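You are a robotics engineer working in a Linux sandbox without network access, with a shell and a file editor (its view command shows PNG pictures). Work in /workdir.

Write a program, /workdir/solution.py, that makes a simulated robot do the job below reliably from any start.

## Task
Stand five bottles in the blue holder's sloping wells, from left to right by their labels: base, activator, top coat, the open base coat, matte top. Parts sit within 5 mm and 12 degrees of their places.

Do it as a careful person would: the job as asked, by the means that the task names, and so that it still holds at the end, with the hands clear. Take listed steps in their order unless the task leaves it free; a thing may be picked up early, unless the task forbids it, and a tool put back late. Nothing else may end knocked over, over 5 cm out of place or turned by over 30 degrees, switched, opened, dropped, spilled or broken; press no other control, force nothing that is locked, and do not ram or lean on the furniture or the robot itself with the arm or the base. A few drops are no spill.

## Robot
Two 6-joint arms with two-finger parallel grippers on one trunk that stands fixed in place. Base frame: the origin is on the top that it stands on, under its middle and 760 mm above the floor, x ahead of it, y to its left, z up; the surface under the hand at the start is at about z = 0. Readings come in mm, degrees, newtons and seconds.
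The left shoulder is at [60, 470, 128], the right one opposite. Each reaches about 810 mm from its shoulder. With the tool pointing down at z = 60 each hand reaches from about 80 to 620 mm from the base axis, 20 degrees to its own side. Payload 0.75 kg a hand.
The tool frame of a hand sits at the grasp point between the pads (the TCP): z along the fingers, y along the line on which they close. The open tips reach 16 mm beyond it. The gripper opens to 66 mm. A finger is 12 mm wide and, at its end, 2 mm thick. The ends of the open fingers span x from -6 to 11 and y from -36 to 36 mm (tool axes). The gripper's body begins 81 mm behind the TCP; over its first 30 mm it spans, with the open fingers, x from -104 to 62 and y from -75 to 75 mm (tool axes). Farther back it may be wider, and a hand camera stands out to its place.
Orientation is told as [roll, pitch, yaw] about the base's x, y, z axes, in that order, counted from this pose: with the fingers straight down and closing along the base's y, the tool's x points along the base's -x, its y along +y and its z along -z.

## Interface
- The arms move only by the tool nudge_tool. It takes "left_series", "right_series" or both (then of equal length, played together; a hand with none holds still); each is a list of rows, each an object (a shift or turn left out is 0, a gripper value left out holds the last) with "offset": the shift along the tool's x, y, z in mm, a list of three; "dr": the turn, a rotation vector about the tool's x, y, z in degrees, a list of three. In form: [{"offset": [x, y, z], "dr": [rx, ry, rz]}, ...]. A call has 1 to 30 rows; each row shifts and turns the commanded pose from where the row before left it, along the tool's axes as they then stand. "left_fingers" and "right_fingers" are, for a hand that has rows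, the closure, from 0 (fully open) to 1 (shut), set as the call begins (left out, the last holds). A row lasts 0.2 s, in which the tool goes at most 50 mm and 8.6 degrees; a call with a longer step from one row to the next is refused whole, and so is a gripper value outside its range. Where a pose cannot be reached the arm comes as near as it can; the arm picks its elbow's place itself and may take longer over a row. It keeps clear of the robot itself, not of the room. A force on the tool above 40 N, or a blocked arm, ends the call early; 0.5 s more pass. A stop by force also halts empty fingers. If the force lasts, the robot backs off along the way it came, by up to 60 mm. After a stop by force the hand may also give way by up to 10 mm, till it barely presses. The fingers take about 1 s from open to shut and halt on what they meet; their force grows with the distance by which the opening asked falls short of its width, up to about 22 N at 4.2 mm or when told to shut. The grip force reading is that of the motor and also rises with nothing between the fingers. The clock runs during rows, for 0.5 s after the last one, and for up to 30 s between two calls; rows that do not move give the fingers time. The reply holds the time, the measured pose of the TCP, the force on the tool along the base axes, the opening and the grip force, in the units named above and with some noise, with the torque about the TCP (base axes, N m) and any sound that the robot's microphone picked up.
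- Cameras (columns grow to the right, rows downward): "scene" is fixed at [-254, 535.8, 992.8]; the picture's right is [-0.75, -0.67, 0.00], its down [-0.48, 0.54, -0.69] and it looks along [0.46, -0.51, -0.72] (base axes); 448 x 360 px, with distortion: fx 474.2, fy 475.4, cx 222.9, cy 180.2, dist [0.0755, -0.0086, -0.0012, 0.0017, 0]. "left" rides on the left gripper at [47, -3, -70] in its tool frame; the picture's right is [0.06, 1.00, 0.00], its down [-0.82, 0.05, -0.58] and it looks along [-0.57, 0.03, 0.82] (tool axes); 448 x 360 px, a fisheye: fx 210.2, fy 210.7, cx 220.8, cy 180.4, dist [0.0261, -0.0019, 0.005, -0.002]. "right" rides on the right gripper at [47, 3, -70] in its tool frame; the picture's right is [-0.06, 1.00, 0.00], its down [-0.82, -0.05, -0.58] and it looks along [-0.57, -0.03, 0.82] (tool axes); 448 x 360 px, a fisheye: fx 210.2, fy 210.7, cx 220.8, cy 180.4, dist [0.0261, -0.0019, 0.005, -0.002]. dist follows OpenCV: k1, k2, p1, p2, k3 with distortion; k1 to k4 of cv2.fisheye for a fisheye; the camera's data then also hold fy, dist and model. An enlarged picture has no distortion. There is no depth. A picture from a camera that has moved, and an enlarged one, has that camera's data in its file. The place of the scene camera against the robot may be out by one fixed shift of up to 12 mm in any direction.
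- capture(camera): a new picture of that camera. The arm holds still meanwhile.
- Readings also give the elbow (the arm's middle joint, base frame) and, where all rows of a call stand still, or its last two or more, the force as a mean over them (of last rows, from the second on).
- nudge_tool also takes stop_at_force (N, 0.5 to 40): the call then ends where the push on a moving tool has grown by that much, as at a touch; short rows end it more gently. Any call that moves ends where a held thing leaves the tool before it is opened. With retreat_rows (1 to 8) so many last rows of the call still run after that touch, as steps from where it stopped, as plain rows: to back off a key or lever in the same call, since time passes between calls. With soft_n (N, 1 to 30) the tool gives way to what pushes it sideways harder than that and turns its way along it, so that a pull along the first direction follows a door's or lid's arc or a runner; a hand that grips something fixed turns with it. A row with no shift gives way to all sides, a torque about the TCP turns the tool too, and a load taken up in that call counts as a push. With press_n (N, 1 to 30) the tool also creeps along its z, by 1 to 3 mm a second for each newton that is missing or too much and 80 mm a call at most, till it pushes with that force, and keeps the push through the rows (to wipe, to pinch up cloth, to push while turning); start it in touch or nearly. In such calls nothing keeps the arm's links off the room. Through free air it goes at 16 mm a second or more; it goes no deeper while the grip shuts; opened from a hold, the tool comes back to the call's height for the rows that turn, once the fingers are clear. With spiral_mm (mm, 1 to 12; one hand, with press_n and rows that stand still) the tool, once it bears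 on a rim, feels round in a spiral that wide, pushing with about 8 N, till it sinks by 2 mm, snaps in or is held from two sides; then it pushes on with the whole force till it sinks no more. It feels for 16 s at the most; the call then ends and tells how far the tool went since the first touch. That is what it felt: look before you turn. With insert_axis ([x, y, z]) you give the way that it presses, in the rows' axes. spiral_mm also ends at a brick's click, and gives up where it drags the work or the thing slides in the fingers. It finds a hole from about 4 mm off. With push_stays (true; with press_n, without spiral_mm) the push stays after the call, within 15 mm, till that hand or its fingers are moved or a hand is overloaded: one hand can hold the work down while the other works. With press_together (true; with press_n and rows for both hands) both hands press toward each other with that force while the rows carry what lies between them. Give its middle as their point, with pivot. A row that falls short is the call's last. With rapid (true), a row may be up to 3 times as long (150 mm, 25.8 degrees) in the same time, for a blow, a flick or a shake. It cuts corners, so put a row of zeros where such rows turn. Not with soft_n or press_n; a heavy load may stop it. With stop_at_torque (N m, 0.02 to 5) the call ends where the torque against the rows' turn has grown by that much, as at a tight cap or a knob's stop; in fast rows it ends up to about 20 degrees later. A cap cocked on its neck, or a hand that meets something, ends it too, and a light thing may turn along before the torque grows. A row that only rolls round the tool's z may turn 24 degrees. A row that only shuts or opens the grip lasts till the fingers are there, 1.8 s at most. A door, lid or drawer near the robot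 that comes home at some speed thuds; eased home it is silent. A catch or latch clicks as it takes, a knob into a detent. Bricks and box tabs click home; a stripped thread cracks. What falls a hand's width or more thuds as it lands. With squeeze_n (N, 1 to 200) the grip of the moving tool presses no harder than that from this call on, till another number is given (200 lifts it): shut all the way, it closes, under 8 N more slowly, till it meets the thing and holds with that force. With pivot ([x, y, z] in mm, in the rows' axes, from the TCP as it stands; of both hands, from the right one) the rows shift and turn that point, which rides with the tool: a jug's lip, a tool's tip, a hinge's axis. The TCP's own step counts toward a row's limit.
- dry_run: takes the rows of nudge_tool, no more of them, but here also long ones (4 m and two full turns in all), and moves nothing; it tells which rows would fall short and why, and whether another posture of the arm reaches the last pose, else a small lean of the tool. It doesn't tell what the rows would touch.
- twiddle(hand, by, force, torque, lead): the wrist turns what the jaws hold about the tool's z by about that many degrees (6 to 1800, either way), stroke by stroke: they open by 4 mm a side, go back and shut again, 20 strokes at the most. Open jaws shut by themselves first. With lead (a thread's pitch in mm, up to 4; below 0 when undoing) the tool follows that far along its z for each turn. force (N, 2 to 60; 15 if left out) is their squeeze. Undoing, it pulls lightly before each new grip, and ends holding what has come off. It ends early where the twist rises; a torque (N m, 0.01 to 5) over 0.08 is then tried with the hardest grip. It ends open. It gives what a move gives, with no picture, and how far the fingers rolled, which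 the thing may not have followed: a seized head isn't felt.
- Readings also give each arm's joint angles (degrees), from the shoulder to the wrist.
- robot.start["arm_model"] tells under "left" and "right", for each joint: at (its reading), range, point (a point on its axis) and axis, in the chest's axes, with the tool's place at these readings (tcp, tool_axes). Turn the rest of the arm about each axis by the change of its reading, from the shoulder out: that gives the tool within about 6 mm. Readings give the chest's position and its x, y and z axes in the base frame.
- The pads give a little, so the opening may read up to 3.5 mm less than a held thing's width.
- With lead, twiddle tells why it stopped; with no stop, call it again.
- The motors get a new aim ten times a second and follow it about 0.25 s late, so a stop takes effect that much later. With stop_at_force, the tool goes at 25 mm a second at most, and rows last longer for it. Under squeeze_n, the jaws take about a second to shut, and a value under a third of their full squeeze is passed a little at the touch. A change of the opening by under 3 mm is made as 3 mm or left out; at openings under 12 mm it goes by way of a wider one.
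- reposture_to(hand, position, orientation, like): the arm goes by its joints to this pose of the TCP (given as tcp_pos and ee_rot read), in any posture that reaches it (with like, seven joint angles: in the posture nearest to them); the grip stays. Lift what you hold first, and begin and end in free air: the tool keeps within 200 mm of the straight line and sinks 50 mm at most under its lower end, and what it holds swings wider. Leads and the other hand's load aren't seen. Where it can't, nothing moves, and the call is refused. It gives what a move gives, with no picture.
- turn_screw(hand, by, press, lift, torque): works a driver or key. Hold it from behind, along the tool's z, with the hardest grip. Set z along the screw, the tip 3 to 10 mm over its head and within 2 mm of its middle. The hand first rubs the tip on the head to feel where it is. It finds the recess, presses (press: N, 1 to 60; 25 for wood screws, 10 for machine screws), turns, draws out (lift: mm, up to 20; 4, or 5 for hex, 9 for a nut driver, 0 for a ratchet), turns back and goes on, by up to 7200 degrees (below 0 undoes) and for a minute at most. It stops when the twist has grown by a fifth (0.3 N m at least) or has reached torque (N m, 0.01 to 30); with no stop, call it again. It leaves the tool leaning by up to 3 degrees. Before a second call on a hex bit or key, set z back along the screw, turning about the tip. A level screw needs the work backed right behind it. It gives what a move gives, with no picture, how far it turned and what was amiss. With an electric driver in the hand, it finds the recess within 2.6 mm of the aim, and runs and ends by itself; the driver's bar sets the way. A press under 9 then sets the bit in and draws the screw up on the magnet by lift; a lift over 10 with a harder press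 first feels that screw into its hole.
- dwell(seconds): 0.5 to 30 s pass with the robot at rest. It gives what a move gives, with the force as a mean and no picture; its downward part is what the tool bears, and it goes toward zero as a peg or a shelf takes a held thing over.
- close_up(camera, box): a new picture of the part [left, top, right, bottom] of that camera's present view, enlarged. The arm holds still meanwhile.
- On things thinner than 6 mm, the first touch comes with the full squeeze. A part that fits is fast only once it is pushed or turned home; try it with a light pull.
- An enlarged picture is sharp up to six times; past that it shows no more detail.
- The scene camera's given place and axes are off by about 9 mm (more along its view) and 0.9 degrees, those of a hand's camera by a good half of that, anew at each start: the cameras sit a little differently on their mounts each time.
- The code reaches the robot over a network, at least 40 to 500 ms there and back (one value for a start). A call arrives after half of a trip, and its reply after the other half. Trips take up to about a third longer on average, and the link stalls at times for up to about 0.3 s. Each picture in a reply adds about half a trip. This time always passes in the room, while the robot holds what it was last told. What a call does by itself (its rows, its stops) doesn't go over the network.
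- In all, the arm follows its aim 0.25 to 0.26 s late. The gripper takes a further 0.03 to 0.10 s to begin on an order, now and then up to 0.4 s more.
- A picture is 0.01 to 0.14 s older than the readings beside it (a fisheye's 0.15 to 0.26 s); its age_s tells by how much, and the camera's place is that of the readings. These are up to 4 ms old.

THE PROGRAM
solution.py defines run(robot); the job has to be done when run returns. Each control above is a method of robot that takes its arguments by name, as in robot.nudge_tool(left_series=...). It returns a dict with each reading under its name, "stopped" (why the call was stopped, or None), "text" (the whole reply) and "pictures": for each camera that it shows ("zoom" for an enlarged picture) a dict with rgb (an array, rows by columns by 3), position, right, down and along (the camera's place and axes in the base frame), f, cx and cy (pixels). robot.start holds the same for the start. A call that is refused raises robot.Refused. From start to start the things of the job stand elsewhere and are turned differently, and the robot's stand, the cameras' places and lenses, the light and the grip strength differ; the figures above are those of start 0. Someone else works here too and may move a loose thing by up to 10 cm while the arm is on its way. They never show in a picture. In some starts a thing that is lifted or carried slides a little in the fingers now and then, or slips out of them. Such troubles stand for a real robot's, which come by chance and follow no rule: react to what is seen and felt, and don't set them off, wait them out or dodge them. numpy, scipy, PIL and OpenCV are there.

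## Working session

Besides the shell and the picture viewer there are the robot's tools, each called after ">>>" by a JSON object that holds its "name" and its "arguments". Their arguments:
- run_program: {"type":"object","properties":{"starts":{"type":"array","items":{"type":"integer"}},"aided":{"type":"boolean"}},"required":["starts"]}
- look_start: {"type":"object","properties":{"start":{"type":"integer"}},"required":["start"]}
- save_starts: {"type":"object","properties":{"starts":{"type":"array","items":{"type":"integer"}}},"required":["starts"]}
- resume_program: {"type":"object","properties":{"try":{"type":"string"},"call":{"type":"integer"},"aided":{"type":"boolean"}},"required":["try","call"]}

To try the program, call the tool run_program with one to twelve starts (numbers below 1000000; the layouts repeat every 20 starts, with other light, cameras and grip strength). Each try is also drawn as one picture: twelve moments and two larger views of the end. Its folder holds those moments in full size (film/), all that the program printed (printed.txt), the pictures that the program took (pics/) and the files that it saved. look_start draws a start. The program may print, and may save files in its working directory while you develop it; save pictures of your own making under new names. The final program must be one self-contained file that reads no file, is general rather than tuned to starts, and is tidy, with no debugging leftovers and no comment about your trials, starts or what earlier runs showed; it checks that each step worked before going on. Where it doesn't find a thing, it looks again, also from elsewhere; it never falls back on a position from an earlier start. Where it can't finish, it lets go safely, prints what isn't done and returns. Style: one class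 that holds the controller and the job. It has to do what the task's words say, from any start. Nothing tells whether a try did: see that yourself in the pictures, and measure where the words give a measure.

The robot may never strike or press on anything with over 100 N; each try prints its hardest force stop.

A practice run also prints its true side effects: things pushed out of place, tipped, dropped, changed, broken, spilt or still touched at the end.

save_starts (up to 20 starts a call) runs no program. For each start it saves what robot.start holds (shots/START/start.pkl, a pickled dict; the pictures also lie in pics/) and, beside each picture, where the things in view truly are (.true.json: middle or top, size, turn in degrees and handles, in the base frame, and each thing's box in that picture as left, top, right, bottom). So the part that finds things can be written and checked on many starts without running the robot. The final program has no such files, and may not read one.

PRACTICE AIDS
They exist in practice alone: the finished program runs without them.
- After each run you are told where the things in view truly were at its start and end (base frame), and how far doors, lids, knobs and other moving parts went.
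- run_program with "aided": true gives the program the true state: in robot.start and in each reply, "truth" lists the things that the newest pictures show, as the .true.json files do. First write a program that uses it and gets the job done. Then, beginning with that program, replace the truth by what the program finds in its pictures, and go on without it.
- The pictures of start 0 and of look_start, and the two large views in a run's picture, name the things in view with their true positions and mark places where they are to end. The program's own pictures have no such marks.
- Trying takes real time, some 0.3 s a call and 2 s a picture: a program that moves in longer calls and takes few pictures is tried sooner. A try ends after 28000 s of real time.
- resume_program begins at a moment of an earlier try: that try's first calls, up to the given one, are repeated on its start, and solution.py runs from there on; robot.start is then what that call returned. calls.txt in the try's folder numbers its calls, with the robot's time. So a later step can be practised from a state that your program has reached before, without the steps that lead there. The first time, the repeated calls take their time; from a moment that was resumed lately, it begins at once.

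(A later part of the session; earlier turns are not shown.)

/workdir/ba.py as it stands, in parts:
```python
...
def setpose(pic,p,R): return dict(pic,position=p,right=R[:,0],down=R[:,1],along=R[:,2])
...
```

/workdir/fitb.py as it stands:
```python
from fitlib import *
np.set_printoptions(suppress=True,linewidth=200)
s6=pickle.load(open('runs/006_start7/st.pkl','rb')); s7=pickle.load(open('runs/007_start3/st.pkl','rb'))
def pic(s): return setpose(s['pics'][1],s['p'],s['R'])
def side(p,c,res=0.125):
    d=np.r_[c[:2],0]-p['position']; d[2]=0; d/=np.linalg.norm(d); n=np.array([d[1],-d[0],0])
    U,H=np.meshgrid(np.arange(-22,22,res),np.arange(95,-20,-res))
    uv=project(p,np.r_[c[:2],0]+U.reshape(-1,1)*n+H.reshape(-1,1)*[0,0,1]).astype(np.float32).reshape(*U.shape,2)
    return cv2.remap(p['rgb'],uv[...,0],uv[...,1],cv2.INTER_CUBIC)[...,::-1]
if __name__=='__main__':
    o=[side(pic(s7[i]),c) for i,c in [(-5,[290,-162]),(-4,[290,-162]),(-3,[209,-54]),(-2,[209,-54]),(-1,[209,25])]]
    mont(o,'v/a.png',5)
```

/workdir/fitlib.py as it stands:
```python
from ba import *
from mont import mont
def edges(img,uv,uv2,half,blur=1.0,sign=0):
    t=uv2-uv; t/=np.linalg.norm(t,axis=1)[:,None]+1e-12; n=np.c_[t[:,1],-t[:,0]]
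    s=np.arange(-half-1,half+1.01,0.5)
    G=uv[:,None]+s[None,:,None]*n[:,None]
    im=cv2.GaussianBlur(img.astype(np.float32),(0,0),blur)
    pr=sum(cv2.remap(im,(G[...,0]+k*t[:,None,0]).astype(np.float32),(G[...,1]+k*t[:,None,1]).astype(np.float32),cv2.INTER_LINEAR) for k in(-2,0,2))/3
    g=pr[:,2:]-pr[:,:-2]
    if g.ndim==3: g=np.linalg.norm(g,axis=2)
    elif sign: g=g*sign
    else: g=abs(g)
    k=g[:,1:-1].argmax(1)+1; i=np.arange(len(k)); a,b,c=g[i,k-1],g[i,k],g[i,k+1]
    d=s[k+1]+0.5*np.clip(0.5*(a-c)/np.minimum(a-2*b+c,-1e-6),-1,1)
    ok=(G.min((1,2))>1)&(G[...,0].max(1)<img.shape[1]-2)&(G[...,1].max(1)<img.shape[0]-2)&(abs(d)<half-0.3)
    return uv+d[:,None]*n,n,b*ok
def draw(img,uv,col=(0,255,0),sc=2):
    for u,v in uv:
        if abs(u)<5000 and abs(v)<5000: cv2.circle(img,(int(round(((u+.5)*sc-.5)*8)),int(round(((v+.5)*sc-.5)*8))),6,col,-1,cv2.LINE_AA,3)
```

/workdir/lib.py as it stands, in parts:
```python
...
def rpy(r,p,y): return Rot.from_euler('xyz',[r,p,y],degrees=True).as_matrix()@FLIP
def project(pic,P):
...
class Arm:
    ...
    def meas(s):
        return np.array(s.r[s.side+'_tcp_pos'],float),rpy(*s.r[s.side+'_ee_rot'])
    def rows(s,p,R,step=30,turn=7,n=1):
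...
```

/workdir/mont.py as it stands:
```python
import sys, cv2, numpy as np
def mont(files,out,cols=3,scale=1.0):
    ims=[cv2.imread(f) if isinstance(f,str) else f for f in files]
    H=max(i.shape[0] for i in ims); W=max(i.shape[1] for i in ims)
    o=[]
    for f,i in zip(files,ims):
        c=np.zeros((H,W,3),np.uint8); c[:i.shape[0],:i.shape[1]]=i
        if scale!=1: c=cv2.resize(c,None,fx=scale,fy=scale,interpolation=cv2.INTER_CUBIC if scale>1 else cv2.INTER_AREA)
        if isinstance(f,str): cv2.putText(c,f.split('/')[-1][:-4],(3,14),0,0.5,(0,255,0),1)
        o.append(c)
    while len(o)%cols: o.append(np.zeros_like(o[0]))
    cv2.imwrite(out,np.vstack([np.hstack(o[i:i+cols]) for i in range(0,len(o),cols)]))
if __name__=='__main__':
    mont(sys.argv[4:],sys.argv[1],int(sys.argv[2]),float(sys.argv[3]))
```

View /workdir/v/a.png

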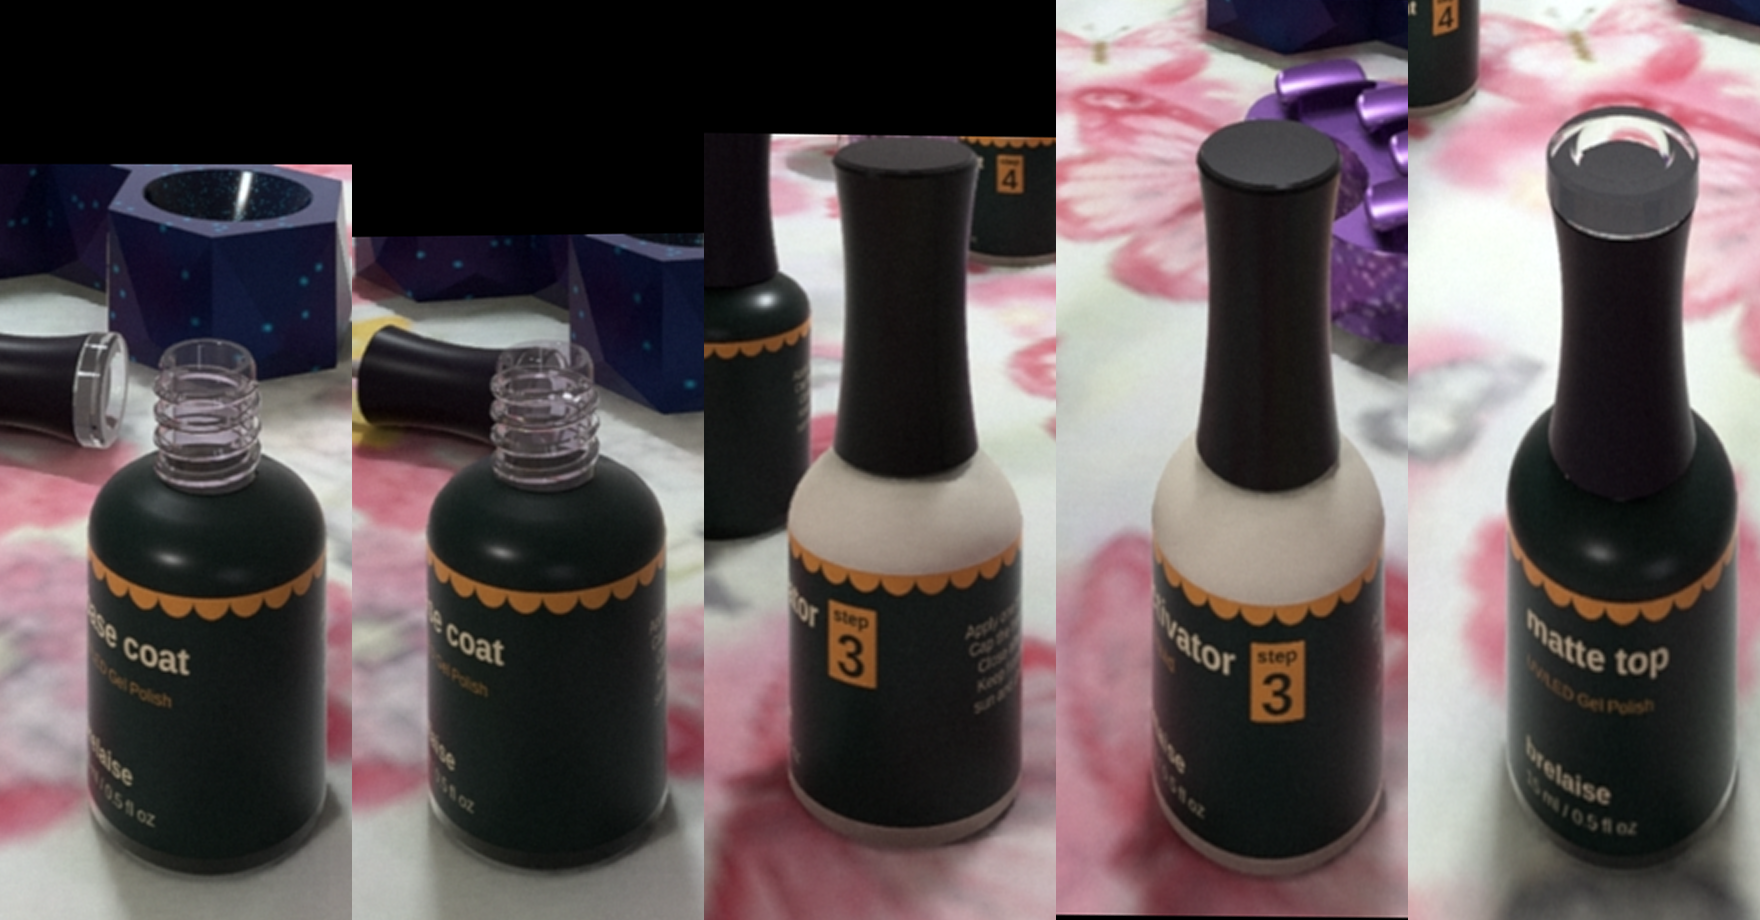

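```bash
cd /workdir; cat > fitb2.py <<'EOF'
from fitb import *
def sil(c,C,h,r,dr,sg):
    d=C[:2]-c[:2]; D=np.linalg.norm(d); a=np.arctan2(d[1],d[0])+sg*np.arccos(np.clip((r+dr*(C[2]-h))/D,-1,1))
    return np.c_[c[0]+r*np.cos(a),c[1]+r*np.sin(a),h]
def arc(c,C,h,r,a0,a1,e,n=21):
    d=C[:2]-c[:2]; a=np.arctan2(d[1],d[0])+np.radians(np.linspace(a0,a1,n))+e*.1
    return np.c_[c[0]+r*np.cos(a),c[1]+r*np.sin(a),np.full(n,h)]
def model(kind,y,c,C,e=0):
    rb,hb,hband,rw,hw,k,htop,hcap,sh,sr=y
    cap=lambda h: rw+k*((h-hw)/15)**2
    P=[];ch=[]
    for sg in(-1,1):
        h=np.linspace(5,28,12)+e; P.append(sil(c,C,h,rb+0*h,0,sg)); ch+=[0]*12
        if kind!='open':
            h=np.linspace(50,68,12)+e; P.append(sil(c,C,h,cap(h),2*k*(h-hw)/225,sg)); ch+=[0]*12
        if kind!='dip':
            t=np.radians(np.linspace(5,35,8))+e*.1; P.append(sil(c,C,sh+sr*np.sin(t),rb-sr+sr*np.cos(t),-np.tan(t),sg)); ch+=[0]*8
    P.append(arc(c,C,hb,rb,-65,65,e)); ch+=[0]*21
    P.append(arc(c,C,hband,rb,-65,65,e)); ch+=[1]*21
    if kind=='dip':
        P.append(arc(c,C,hcap,cap(hcap),-70,70,e)); P.append(arc(c,C,htop,cap(htop-1)-.3,110,250,e)); ch+=[0]*42
    return np.vstack(P),np.array(ch)
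groups={'dip':[([314,243],[s6[9],s6[10],s6[11]]),([220,176],[s6[12],s6[13]]),([203,-50],[s7[-3],s7[-2]])],
 'matte':[([213,108],[s6[14],s6[15]]),([211,30],[s7[-1]])],'open':[([290,-158],[s7[-6],s7[-5],s7[-4]])]}
out=[]
for kind,g in groups.items():
    y0=np.array([14.5,2.5 if kind=='dip' else .5,32,7.5,60,1.3,76,43,33,8]); x=np.r_[y0,np.ravel([c for c,_ in g])]
    V=[(i,pic(s)) for i,(c,ss) in enumerate(g) for s in ss]
    for half in(35,20,10,6,4,3,3):
        ob=[]
        for i,p in V:
            P,ch=model(kind,x[:10],x[10+2*i:12+2*i],p['position']); P2,_=model(kind,x[:10],x[10+2*i:12+2*i],p['position'],.05)
            im=p['rgb'].astype(float); a=edges(np.log(im.sum(2)+120),project(p,P),project(p,P2),half)
            b=edges(np.log(im[...,0]+20)-np.log(im[...,2]+20),project(p,P),project(p,P2),min(half,3))
            ob.append((np.where(ch[:,None],b[0],a[0]),a[1],np.where(ch,b[2]*(half<=6),a[2])))
        def res(x):
            return np.concatenate([((project(p,model(kind,x[:10],x[10+2*i:12+2*i],p['position'])[0])-q)*n).sum(1)[w>0.02] for (i,p),(q,n,w) in zip(V,ob)]+[(x[:10]-y0)*(30 if half>10 else .3)])
        r=least_squares(res,x,loss='cauchy',f_scale=max(1,half/5)); x=r.x
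    print(kind,x.round(2),np.median(abs(r.fun)))
    for i,p in V:
        im=p['rgb'][...,::-1].copy(); draw(im,project(p,model(kind,x[:10],x[10+2*i:12+2*i],p['position'])[0]),sc=1); out.append(im)
mont(out[:12],'v/a.png',4)
EOF
python3 fitb2.py
python3 - <<'EOF'
import sys; sys.path.insert(0,'/workdir')
from fitlib import *
import os; os.chdir('/workdir')
log=pickle.load(open('runs/007_start3/log.pkl','rb'))
Z=[r['pictures']['zoom'] for n,k,r in log if n=='close_up']
for z in Z[13:22]:
    g=cv2.GaussianBlur(z['rgb'].astype(float).mean(2),(0,0),.6); m=(g<115).astype(np.uint8)
    cs,_=cv2.findContours(m,cv2.RETR_EXTERNAL,cv2.CHAIN_APPROX_NONE)
    print(z['f'],z['cx'],z['cy'],[cv2.approxPolyDP(c,1.5,True).reshape(-1,2).tolist() for c in cs if c[:,0,1].max()>440 and len(c)>200])
EOF
```

```text
dip [ 14.22   2.74  31.84   7.36  58.94   1.23  77.14  41.45  33.     8.   313.58 247.75 222.23 182.43 200.87 -45.2 ] 0.3649709970182338
matte [ 14.25   2.83  32.5    7.5   55.52   1.67  76.    43.    33.08   3.32 215.56 114.76 212.31  21.39] 0.24076428765437663
open [  14.16    1.36   32.39    7.5    60.      1.3    76.     43.     32.7     3.85  287.76 -168.03] 0.5253189263945207
385.3 215.7 224.8 [[[334, 163], [329, 198], [358, 274], [358, 279], [331, 286], [296, 290], [278, 297], [261, 298], [249, 294], [240, 297], [227, 292], [216, 296], [206, 296], [207, 303], [247, 299], [288, 300], [297, 307], [290, 313], [297, 316], [300, 321], [291, 331], [280, 335], [283, 346], [282, 360], [287, 365], [310, 365], [314, 361], [318, 347], [316, 336], [309, 331], [306, 323], [305, 314], [309, 313], [303, 311], [303, 303], [323, 299], [352, 298], [330, 293], [361, 285], [422, 447], [447, 447], [447, 196], [348, 165]]]
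1005.0 596.7 334.6 [[[337, 446], [259, 427], [252, 423], [260, 419], [255, 415], [228, 416], [201, 408], [235, 308], [239, 302], [250, 301], [247, 299], [241, 300], [238, 295], [212, 211], [191, 213], [0, 286], [0, 447], [187, 447], [195, 421], [201, 412], [264, 433], [308, 442], [320, 447]]]
973.5 -184.3 333.2 [[[113, 177], [101, 265], [169, 447], [447, 447], [447, 274], [132, 176]]]
385.3 215.7 224.8 [[[133, 174], [124, 175], [0, 232], [0, 447], [83, 447], [114, 313], [116, 310], [121, 309], [117, 307], [119, 304], [124, 305], [125, 308], [132, 305], [126, 302], [118, 302], [123, 274], [126, 271], [164, 277], [200, 291], [208, 291], [210, 289], [195, 287], [157, 274], [130, 271], [126, 268], [139, 212], [138, 196]], [[268, 166], [266, 168], [265, 203], [287, 292], [277, 297], [258, 297], [251, 294], [237, 296], [226, 291], [212, 296], [205, 295], [207, 303], [250, 299], [287, 299], [289, 301], [295, 325], [289, 331], [285, 331], [279, 336], [282, 361], [285, 364], [304, 364], [306, 366], [326, 447], [447, 447], [447, 426], [436, 408], [438, 406], [447, 413], [447, 239], [272, 166]]]
994.3 202.2 352.0 [[[332, 201], [329, 293], [368, 447], [447, 447], [447, 241], [348, 200]]]
385.3 215.7 224.8 [[[162, 173], [145, 178], [14, 245], [0, 247], [0, 414], [18, 405], [20, 406], [0, 447], [123, 447], [144, 331], [149, 317], [149, 305], [152, 302], [174, 301], [188, 302], [194, 306], [200, 304], [198, 297], [192, 294], [187, 296], [175, 293], [154, 294], [152, 292], [154, 278], [162, 276], [199, 290], [209, 289], [194, 287], [176, 279], [156, 274], [163, 234], [167, 231], [173, 231], [174, 228], [177, 231], [190, 230], [165, 226], [168, 204]], [[237, 168], [236, 201], [253, 293], [238, 297], [227, 291], [221, 293], [221, 296], [206, 296], [208, 303], [216, 300], [254, 299], [283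, 447], [447, 447], [447, 268], [441, 267], [255, 174]]]
994.3 202.2 352.0 [[[67, 217], [51, 217], [0, 242], [0, 447], [54, 447], [68, 375], [73, 371], [92, 368], [138, 367], [134, 364], [116, 363], [110, 360], [84, 360], [79, 356], [73, 356], [71, 353], [80, 299]], [[254, 205], [255, 295], [284, 447], [447, 447], [447, 291], [269, 204]]]
385.3 215.7 224.8 [[[0, 247], [0, 251], [24, 247], [55, 251], [57, 253], [50, 258], [37, 256], [35, 261], [25, 260], [26, 263], [33, 266], [31, 269], [15, 266], [20, 268], [22, 273], [20, 274], [15, 269], [12, 269], [12, 272], [19, 275], [0, 288], [0, 447], [178, 447], [189, 348], [193, 342], [195, 343], [193, 338], [195, 327], [193, 317], [199, 313], [199, 311], [195, 310], [195, 307], [200, 304], [199, 298], [196, 295], [197, 290], [207, 291], [205, 297], [209, 305], [209, 311], [206, 312], [211, 317], [212, 329], [203, 330], [202, 334], [205, 333], [215, 348], [226, 447], [447, 447], [447, 291], [422, 279], [379, 280], [383, 277], [414, 273], [447, 273], [447, 267], [417, 267], [366, 275], [330, 250], [201, 170], [196, 170], [193, 174], [61, 251], [46, 249], [36, 245]]]
994.3 202.2 352.0 [[[0, 303], [0, 447], [162, 447], [167, 411], [169, 413], [172, 447], [447, 447], [446, 385], [172, 215], [171, 211], [162, 209], [149, 211], [149, 215]]]
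```

View /workdir/v/a.png

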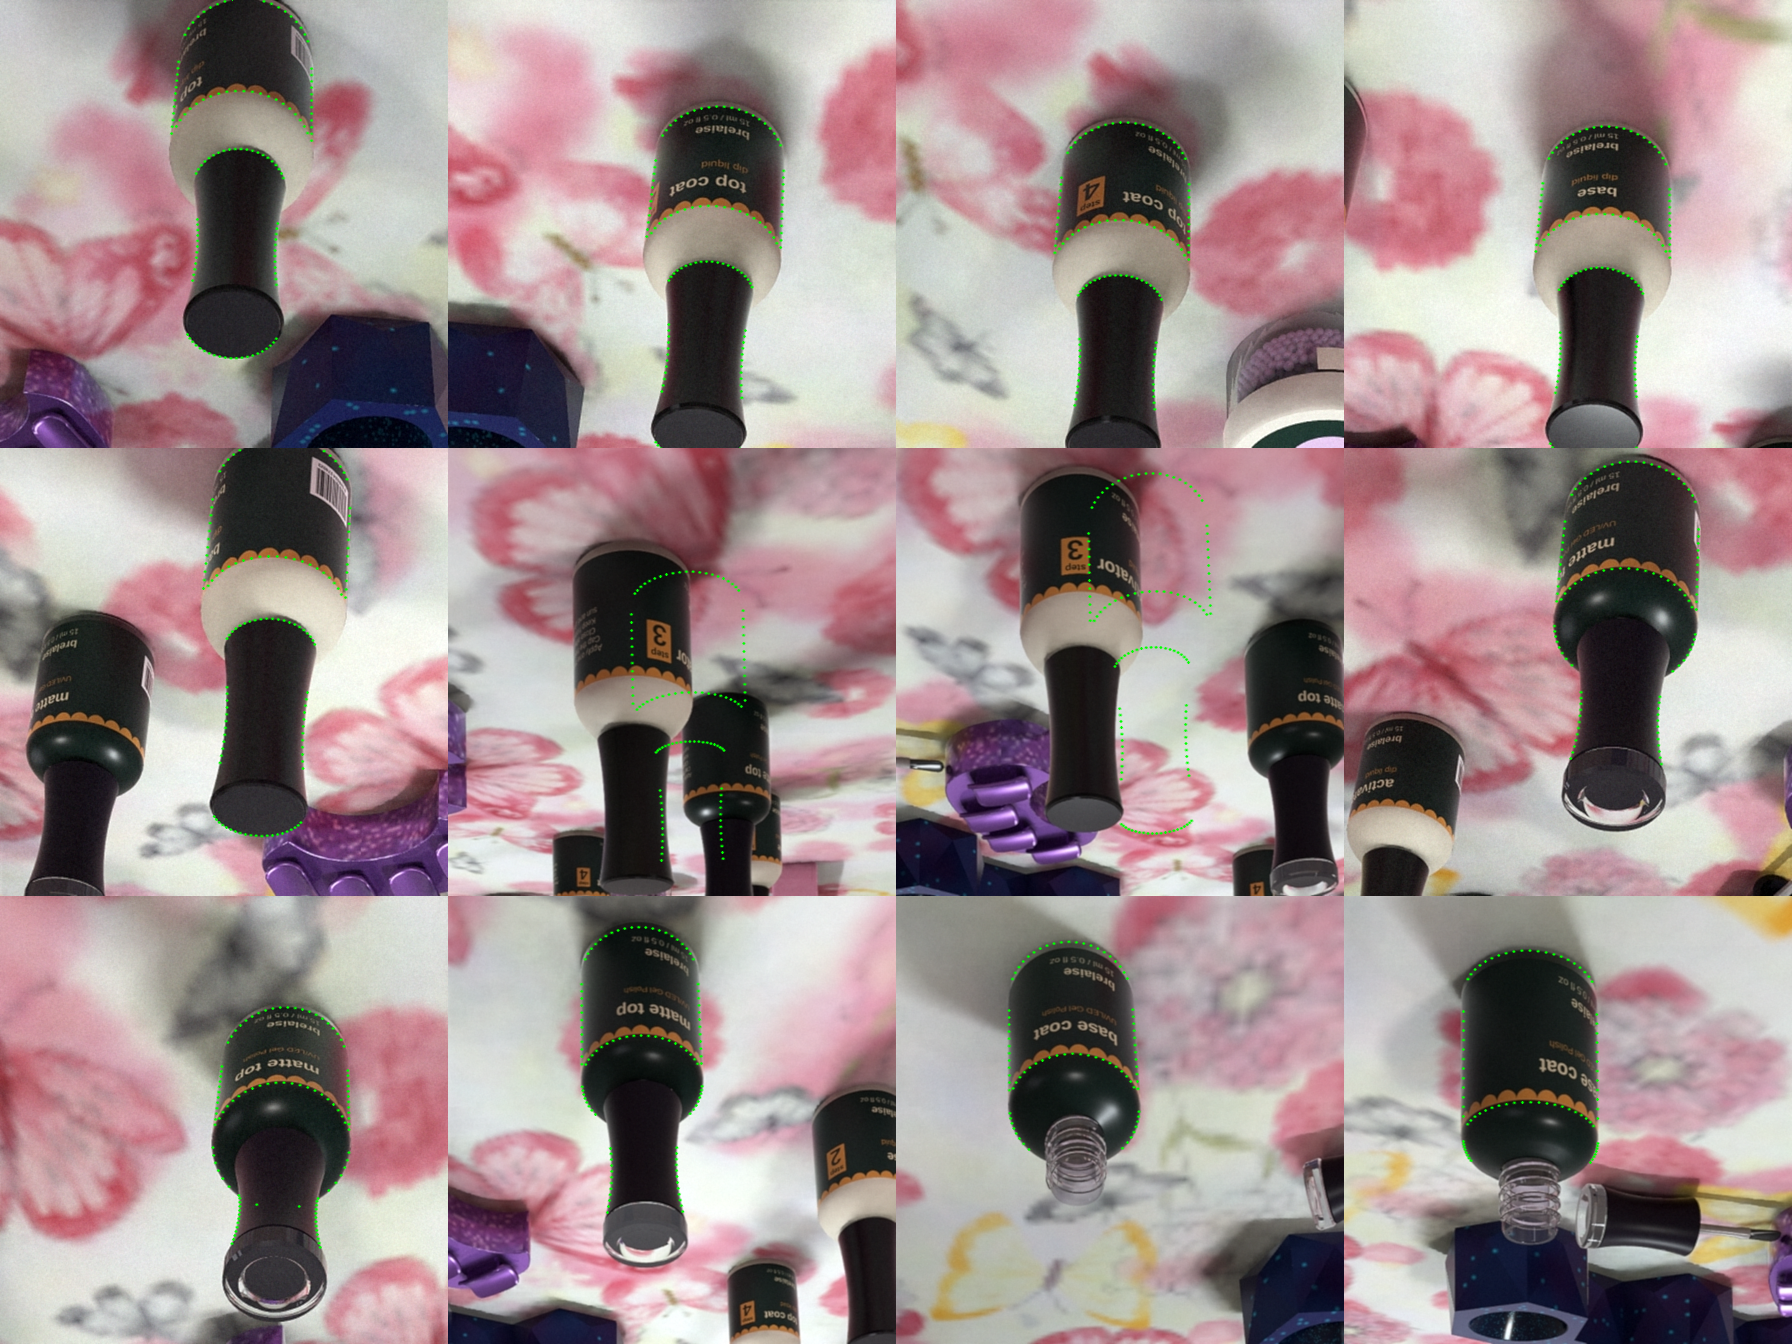

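```bash
cd /workdir; cat > fitf.py <<'EOF'
from fitlib import *
np.set_printoptions(suppress=True,linewidth=200)
log=pickle.load(open('runs/007_start3/log.pkl','rb'))
Z=[r['pictures']['zoom'] for n,k,r in log if n=='close_up'][13:22]
def mount(side):
    s=1 if side=='left' else -1
    al=np.array([-.574,.0345*s,.818]); ri=np.array([.06*s,.998,0]); R=Rot.from_matrix(np.c_[ri,np.cross(al,ri),al]).as_matrix()
    return np.array([47.2,-2.8*s,-69.6]),R
if __name__=='__main__':
    c,R=mount('right'); Z=[setpose(z,c,R) for z in Z]
    obs={'A':[(1,-1,66,(212,211)),(2,1,66,(113,177)),(6,-1,17.9,(67,217)),(6,1,17.9,(254,205)),(4,1,33,(332,201))],
         'B':[(1,-1,66,(197,211)),(2,1,66,(130,175)),(6,-1,17.9,(52,217)),(6,1,17.9,(269,204)),(4,1,33,(348,200))],
         'C':[(1,-1,66,(239,298)),(2,1,66,(101,265)),(6,-1,17.9,(80,299)),(6,1,17.9,(255,295)),(4,1,33,(329,293))]}
    for k,o in obs.items():
        f=lambda x: np.concatenate([project(Z[i],[x[0],x[3]+s*(g/2+x[1]),x[2]])[0]-uv for i,s,g,uv in o])
        r=least_squares(f,[0,0,16,0]); print(k,r.x.round(2),r.fun.round(1))
    gaps=[66,66,66,33,33,17.9,17.9]
    def model(x,g,e=0):
        P=[]
        for s in(-1,1):
            A=np.array([x[0],x[1],x[2]]);C=np.array([x[3],x[4],x[5]]);B=np.array([x[6],x[7],x[8]])
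            D=C+[x[9],x[10],-30]; E=B+[x[11],x[12],-30]
            for a,b,t in((A,C,np.linspace(.15,.85,10)),(C,D,np.linspace(.05,.9,20)),(B,E,np.linspace(.08,.9,20))):
                Q=a+(t[:,None]+e)*(b-a); Q[:,1]=x[13]+s*(g/2+Q[:,1]); P.append(Q)
        return np.vstack(P)
    import sys
    x0=[]
    for k in 'ACB':
        f=lambda x: np.concatenate([project(Z[i],[x[0],x[3]+s*(g/2+x[1]),x[2]])[0]-uv for i,s,g,uv in obs[k]])
        r=least_squares(f,[0,0,16,0]); x0+=list(r.x[:3])
    x=x0=np.r_[x0,-5,0,5,10,r.x[3]]
    for half in(30,20,10,5,3):
        ob=[edges(z['rgb'].mean(2),project(z,model(x,g)),project(z,model(x,g,.01)),half) for z,g in zip(Z,gaps)]
        r=least_squares(lambda x:np.concatenate([((project(z,model(x,g))-q)*n).sum(1)[w>10] for z,g,(q,n,w) in zip(Z,gaps,ob)]+[(x-x0)*np.r_[[3]*9,.05,.05,.05,.05,1]]),x,loss='cauchy',f_scale=max(1,half/4)); x=r.x
        print(x.round(2),np.median(abs(r.fun)))
    o=[]
    for z,g in zip(Z,gaps):
        im=z['rgb'][...,::-1].copy(); draw(im,project(z,model(x,g)),sc=1); o.append(im)
    mont(o[:6],'v/a.png',3)
EOF
python3 fitf.py
```

```text
A [ 3.51  0.09 16.66 -3.92] [ 0.2 -0.4  0.1 -0.2 -0.3 -1.  -0.4  0.9  0.3  0.7]
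B [ 3.75  1.49 16.31 -3.85] [-0.3 -0.2 -0.3  0.3  0.2 -0.8  0.1  0.5  0.3  0.2]
C [-6.32 -0.03 16.41 -3.99] [-0.1 -0.7 -0.2 -0.2  0.2  4.2 -0.3 -0.7  0.2 -2.5]
[ 3.51  0.01 16.61 -6.27 -0.11 16.29  3.59  1.82 16.4  -9.63  2.54  6.04 13.03 -3.96] 0.17965765269627987
[  3.51   0.02  16.63  -6.31  -0.09  16.34   3.61   1.84  16.43 -10.53   3.08   6.09  13.64  -3.97] 0.16279396695503623
[  3.51   0.01  16.62  -6.31  -0.09  16.35   3.61   1.85  16.42 -10.54   3.07   6.1   13.65  -3.97] 0.15949502015372158
[  3.51   0.01  16.62  -6.32  -0.09  16.35   3.59   1.93  16.38 -10.53   3.07   6.15  13.54  -3.97] 0.15655617312799647
[  3.51   0.01  16.63  -6.31  -0.09  16.35   3.6    1.94  16.35 -10.52   3.06   6.15  13.52  -3.97] 0.15408443505977862
```

View /workdir/v/a.png

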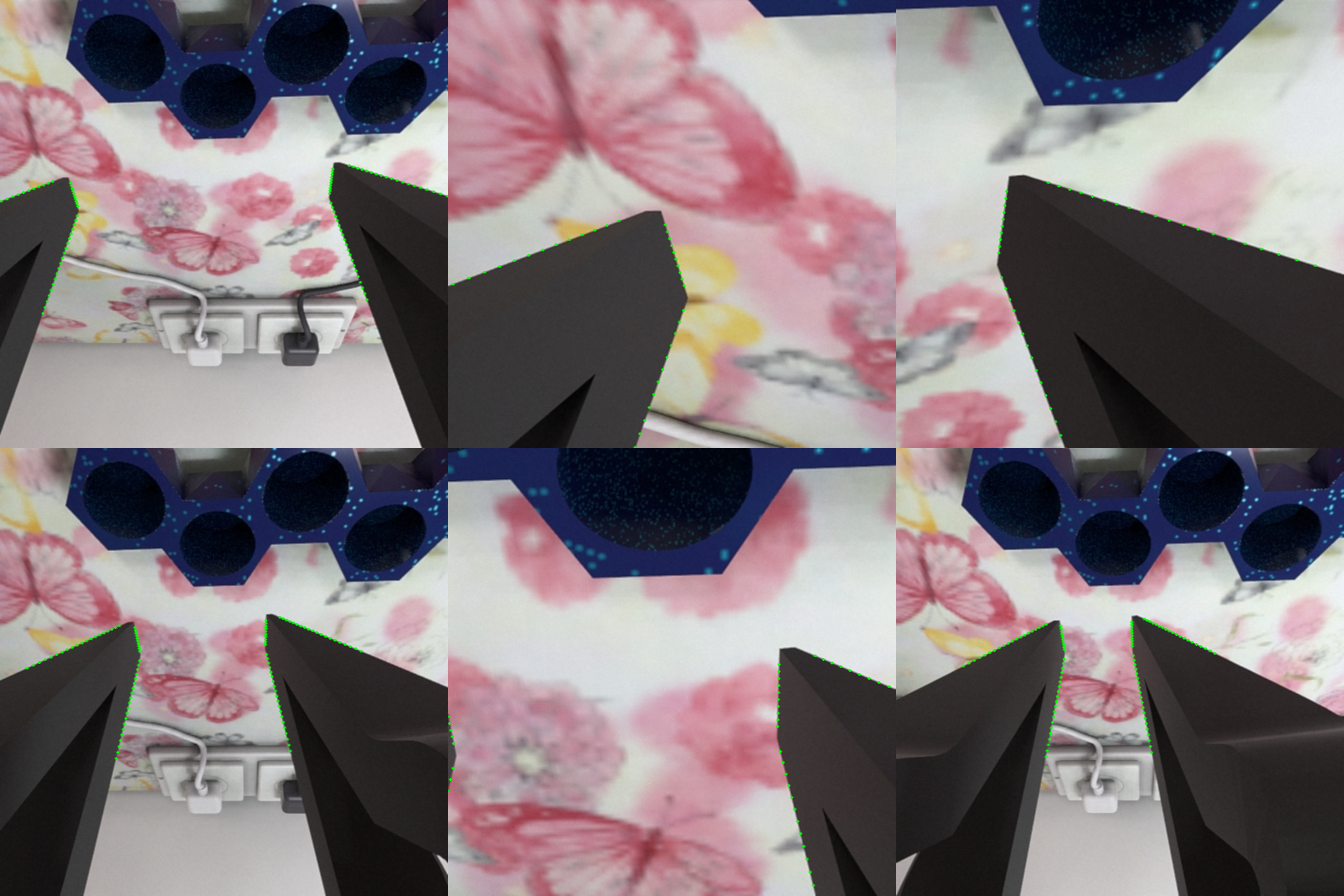

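```bash
cd /workdir; cat > core.py <<'EOF'
"""Stands five nail-polish bottles in the sloping wells of the blue holder, ordered by their labels."""
from types import SimpleNamespace as Record

import cv2
import numpy as np
from scipy.spatial.transform import Rotation

X, Y, Z = np.eye(3)
TOOL_DOWN = np.diag([-1.0, 1.0, -1.0])
JOINTS = [0, 1, 3, 4, 5, 6]

# The holder: five hexagonal cells in a zigzag. Its frame lies in the middle of its top, with
# y toward the leftmost well and x the way that the wells lean.
CELL, HOLDER_TOP = 27.5, 30.0
RIM = (17.7, 18.65)
WELLS = np.array([[(-1) ** (k + 1) * CELL * 3 ** 0.5 / 4, (2 - k) * 1.5 * CELL, 0.0] for k in range(5)])
WELL_SLOPE, WELL_DEPTH = 25.0, 20.5

# The bottles: heights above the foot and radii, in mm.
BODY = 14.3
SHAPES = {
    "pale": Record(top=76.3, band=31.0, waist=(7.4, 58.1, 1.23), grip=60.0, reach=15.0, width=(12, 21)),
    "dark": Record(top=75.0, band=31.6, waist=(7.5, 54.7, 1.67), grip=59.0, reach=15.0, width=(12, 21)),
    "open": Record(top=52.5, band=31.6, waist=None, grip=48.5, reach=8.0, width=(7, 16)),
}

# Outline of a fingertip as its camera sees it: pairs of points (x, y from the pad, z) in tool axes.
FINGER_EDGES = np.array([[[4.9, 0.0, 16.2], [-4.9, -0.1, 15.9]],
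                         [[-4.9, -0.1, 15.9], [-15.4, 3.0, -14.1]],
                         [[11.2, 15.4, -14.1], [5.0, 1.9, 15.9]]])


def unit(v):
    return v / np.linalg.norm(v, axis=-1, keepdims=True)


def turn(vector):
    """Rotation matrix of a rotation vector in degrees."""
    return Rotation.from_rotvec(vector, degrees=True).as_matrix()


def turn_of(matrix):
    """Rotation vector, in degrees, of a rotation matrix."""
    return Rotation.from_matrix(matrix).as_rotvec(degrees=True)


def swing(a, b):
    """The smallest rotation that takes direction a to direction b."""
    return Rotation.align_vectors([b], [a])[0].as_matrix()


def angle(a, b):
    return np.degrees(np.arccos(np.clip(unit(a) @ unit(b), -1, 1)))


def frame(p=(0, 0, 0), rot=np.eye(3)):
    pose = np.eye(4)
    pose[:3, :3], pose[:3, 3] = rot, p
    return pose


def shifted(pose, by):
    return frame(pose[:3, 3] + by, pose[:3, :3])


def apply(pose, points):
    return np.asarray(points, float) @ pose[:3, :3].T + pose[:3, 3]


def between(a, b, share):
    return frame(a[:3, 3] + share * (b[:3, 3] - a[:3, 3]),
                 turn(share * turn_of(b[:3, :3] @ a[:3, :3].T)) @ a[:3, :3])


def twist(a, b):
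    """Shift (mm) and turn (degrees) from pose a to pose b, in base axes."""
    return np.r_[b[:3, 3] - a[:3, 3], turn_of(b[:3, :3] @ a[:3, :3].T)]


def twisted(pose, by):
    return frame(pose[:3, 3] + by[:3], turn(by[3:]) @ pose[:3, :3])


def project(view, points):
    """Pixels of points (..., 3); those behind the camera fall outside the picture."""
    x, y, z = np.moveaxis((points - view.pose[:3, 3]) @ view.pose[:3, :3], -1, 0)
    if view.dist is None:
        scale = 1 / np.maximum(z, 1e-3)
    else:
        r = np.maximum(np.hypot(x, y), 1e-9)
        theta = np.minimum(np.arctan2(r, z), 1.5)
        scale = theta * np.polyval([*view.dist[::-1], 1], theta ** 2) / r
    return np.stack([view.cx + view.fx * x * scale, view.cy + view.fy * y * scale], -1)


def sample(image, uv, outside=np.nan):
    """Image values at pixels uv (rows, columns, 2)."""
    uv = np.clip(uv, -9, 9999).astype(np.float32)
    return cv2.remap(image, uv[..., 0], uv[..., 1], cv2.INTER_LINEAR, borderValue=(outside,) * 4)


def blur(image, sigma):
    return cv2.GaussianBlur(image, (0, 0), sigma)


inv = np.linalg.inv
EOF
cat > t_fing.py <<'EOF'
from core import *
import pickle
from scipy.optimize import least_squares
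from fitlib import edges
from lib import rpy
np.set_printoptions(suppress=True,linewidth=200)
out=[]
for s in range(20):
    d=pickle.load(open(f'shots/{s}/start.pkl','rb'))
    for side in('left','right'):
        p=d['pictures'][side]; tool=frame(d[side+'_tcp_pos'],rpy(*d[side+'_ee_rot']))
        M=inv(tool)@frame(p['position'],np.c_[p['right'],p['down'],p['along']])
        v=Record(pose=M,dist=p['dist'],fx=p['f'],fy=p['fy'],cx=p['cx'],cy=p['cy'])
        def pts(e=0):
            t=np.linspace(.1,.9,12)[:,None]+e
            P=np.vstack([a+t*(b-a) for a,b in FINGER_EDGES])+[0,33,0]
            t=np.linspace(.1,.9,12)[:,None]-e
            Q=(np.vstack([a+t*(b-a) for a,b in FINGER_EDGES])+[0,33,0])*[1,-1,1]
            return np.vstack([P,Q])
        g=np.log(p['rgb'].astype(np.float32).mean(2)+20); gb=blur(g,1.2)
        uv=project(v,pts()); t=unit(project(v,pts(.01))-uv); n=np.c_[t[:,1],-t[:,0]]
        G=np.stack(np.meshgrid(*[np.arange(-16,16.1,1.5)]*3),-1).reshape(-1,3)
        U=project(v,pts()-G[:,None]); sc=np.clip(sample(gb,U+2*n)-sample(gb,U-2*n),-.6,.6).mean(1)
        k=np.nanargmax(abs(sc)); x=G[k]
        for half in(3,2,2):
            q,n,w=edges(p['rgb'].mean(2),project(v,pts()-x),project(v,pts(.01)-x),half)
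            r=least_squares(lambda x:((project(v,pts()-x)-q)*n).sum(1)[w>5],x,loss='cauchy',f_scale=.3); x=r.x
        out.append(x); print(s,side,sc[k].round(2),G[k],x.round(1),np.median(abs(r.fun)).round(2),end=' | ' if side=='left' else '\n')
print(np.mean(out,0),np.std(out,0))
EOF
python3 t_fing.py
```

```text
0 left -0.51 [-4.   5.   0.5] [-3.8  5.  -0.4] 0.23 | 0 right -0.38 [  2.    3.5 -10. ] [  2.6   3.8 -10.6] 0.12
1 left -0.41 [ -2.5   2.  -11.5] [ -2.9   2.8 -11.1] 0.17 | 1 right -0.46 [ 2.  -2.5 -7. ] [ 1.5 -3.3 -6.9] 0.28
2 left -0.38 [-1.  -1.  -2.5] [-1.9 -1.2 -2.8] 0.15 | 2 right -0.34 [  5.    0.5 -16. ] [  5.2   0.2 -16.4] 0.37
3 left -0.34 [-1.  -7.  -8.5] [-1.5 -6.3 -8.4] 0.24 | 3 right -0.41 [-1.   3.5  3.5] [-0.1  4.1 -0.1] 0.15
4 left -0.4 [ -5.5  -5.5 -11.5] [ -6.2  -5.1 -10.8] 0.28 | 4 right -0.37 [-2.5 -1.   3.5] [-2.5 -1.3  3.5] 0.22
5 left -0.37 [  2.   -8.5 -16. ] [  1.8  -8.5 -15.9] 0.28 | 5 right -0.36 [-4. -1. -1.] [-4.4 -1.2 -2. ] 0.1
6 left -0.59 [-1.   0.5 -5.5] [-0.8  0.8 -5.9] 0.2 | 6 right -0.41 [  8.    0.5 -13. ] [  7.2   0.2 -14.4] 0.18
7 left -0.44 [-7.   0.5  5. ] [-6.5 -0.2  4. ] 0.19 | 7 right -0.38 [-1.   3.5  0.5] [-0.6  3.6 -1.2] 0.2
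8 left -0.42 [-1.  -4.  -8.5] [-1.  -4.2 -9. ] 0.22 | 8 right -0.34 [ -4.   5. -13.] [ -4.2   4.9 -13.6] 0.06
9 left -0.59 [ 2.  5. -7.] [ 2.3  4.3 -7.3] 0.12 | 9 right -0.34 [-7.   0.5  2. ] [-7.7  0.9  1.3] 0.15
10 left -0.47 [-5.5  0.5  6.5] [-5.2  1.   6.5] 0.13 | 10 right -0.39 [ 2.  -2.5  2. ] [ 2.2 -1.8  0.1] 0.18
11 left -0.32 [-4.  -2.5  2. ] [-3.8 -3.1 -1.4] 0.28 | 11 right -0.57 [0.5 5.  3.5] [1.4 5.3 1.9] 0.07
12 left -0.53 [-2.5 -4.  -2.5] [-3.  -4.6 -2.4] 0.23 | 12 right -0.52 [0.5 0.5 0.5] [0.9 1.2 0.4] 0.11
13 left -0.43 [2.  0.5 2. ] [2.1 1.  0.8] 0.14 | 13 right -0.45 [-10.    0.5   8. ] [-9.2  0.7  7.3] 0.2
14 left -0.39 [ -1.   -2.5 -16. ] [ -0.2  -2.2 -18.5] 0.18 | 14 right -0.38 [-2.5 -2.5 -8.5] [-2.5 -2.9 -7.7] 0.15
15 left -0.42 [  5.   -5.5 -13. ] [  6.   -5.7 -14.6] 0.32 | 15 right -0.51 [-11.5   3.5   8. ] [-11.2   3.5   7.4] 0.2
16 left -0.35 [  2.  -4. -13.] [  1.4  -3.9 -13. ] 0.3 | 16 right -0.34 [-5.5 -1.  -1. ] [-5.8 -1.4 -1.2] 0.11
17 left -0.37 [-8.5  5.  11. ] [-8.2  5.1 11.6] 0.24 | 17 right -0.36 [-10.    2.    3.5] [-10.2   2.1   3.5] 0.31
18 left -0.47 [ 0.5  2.  -5.5] [ 0.7  1.3 -7.7] 0.25 | 18 right -0.31 [-13.   -2.5  11. ] [-13.8  -2.3   8.7] 0.23
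19 left -0.48 [ 0.5 -2.5 -5.5] [ 0.5 -3.  -6.9] 0.15 | 19 right -0.59 [-1.  2. -4.] [-1.2  2.4 -3.4] 0.25
[-2.06304657 -0.19947635 -3.91638526] [4.61241851 3.47623585 7.54284453]
```

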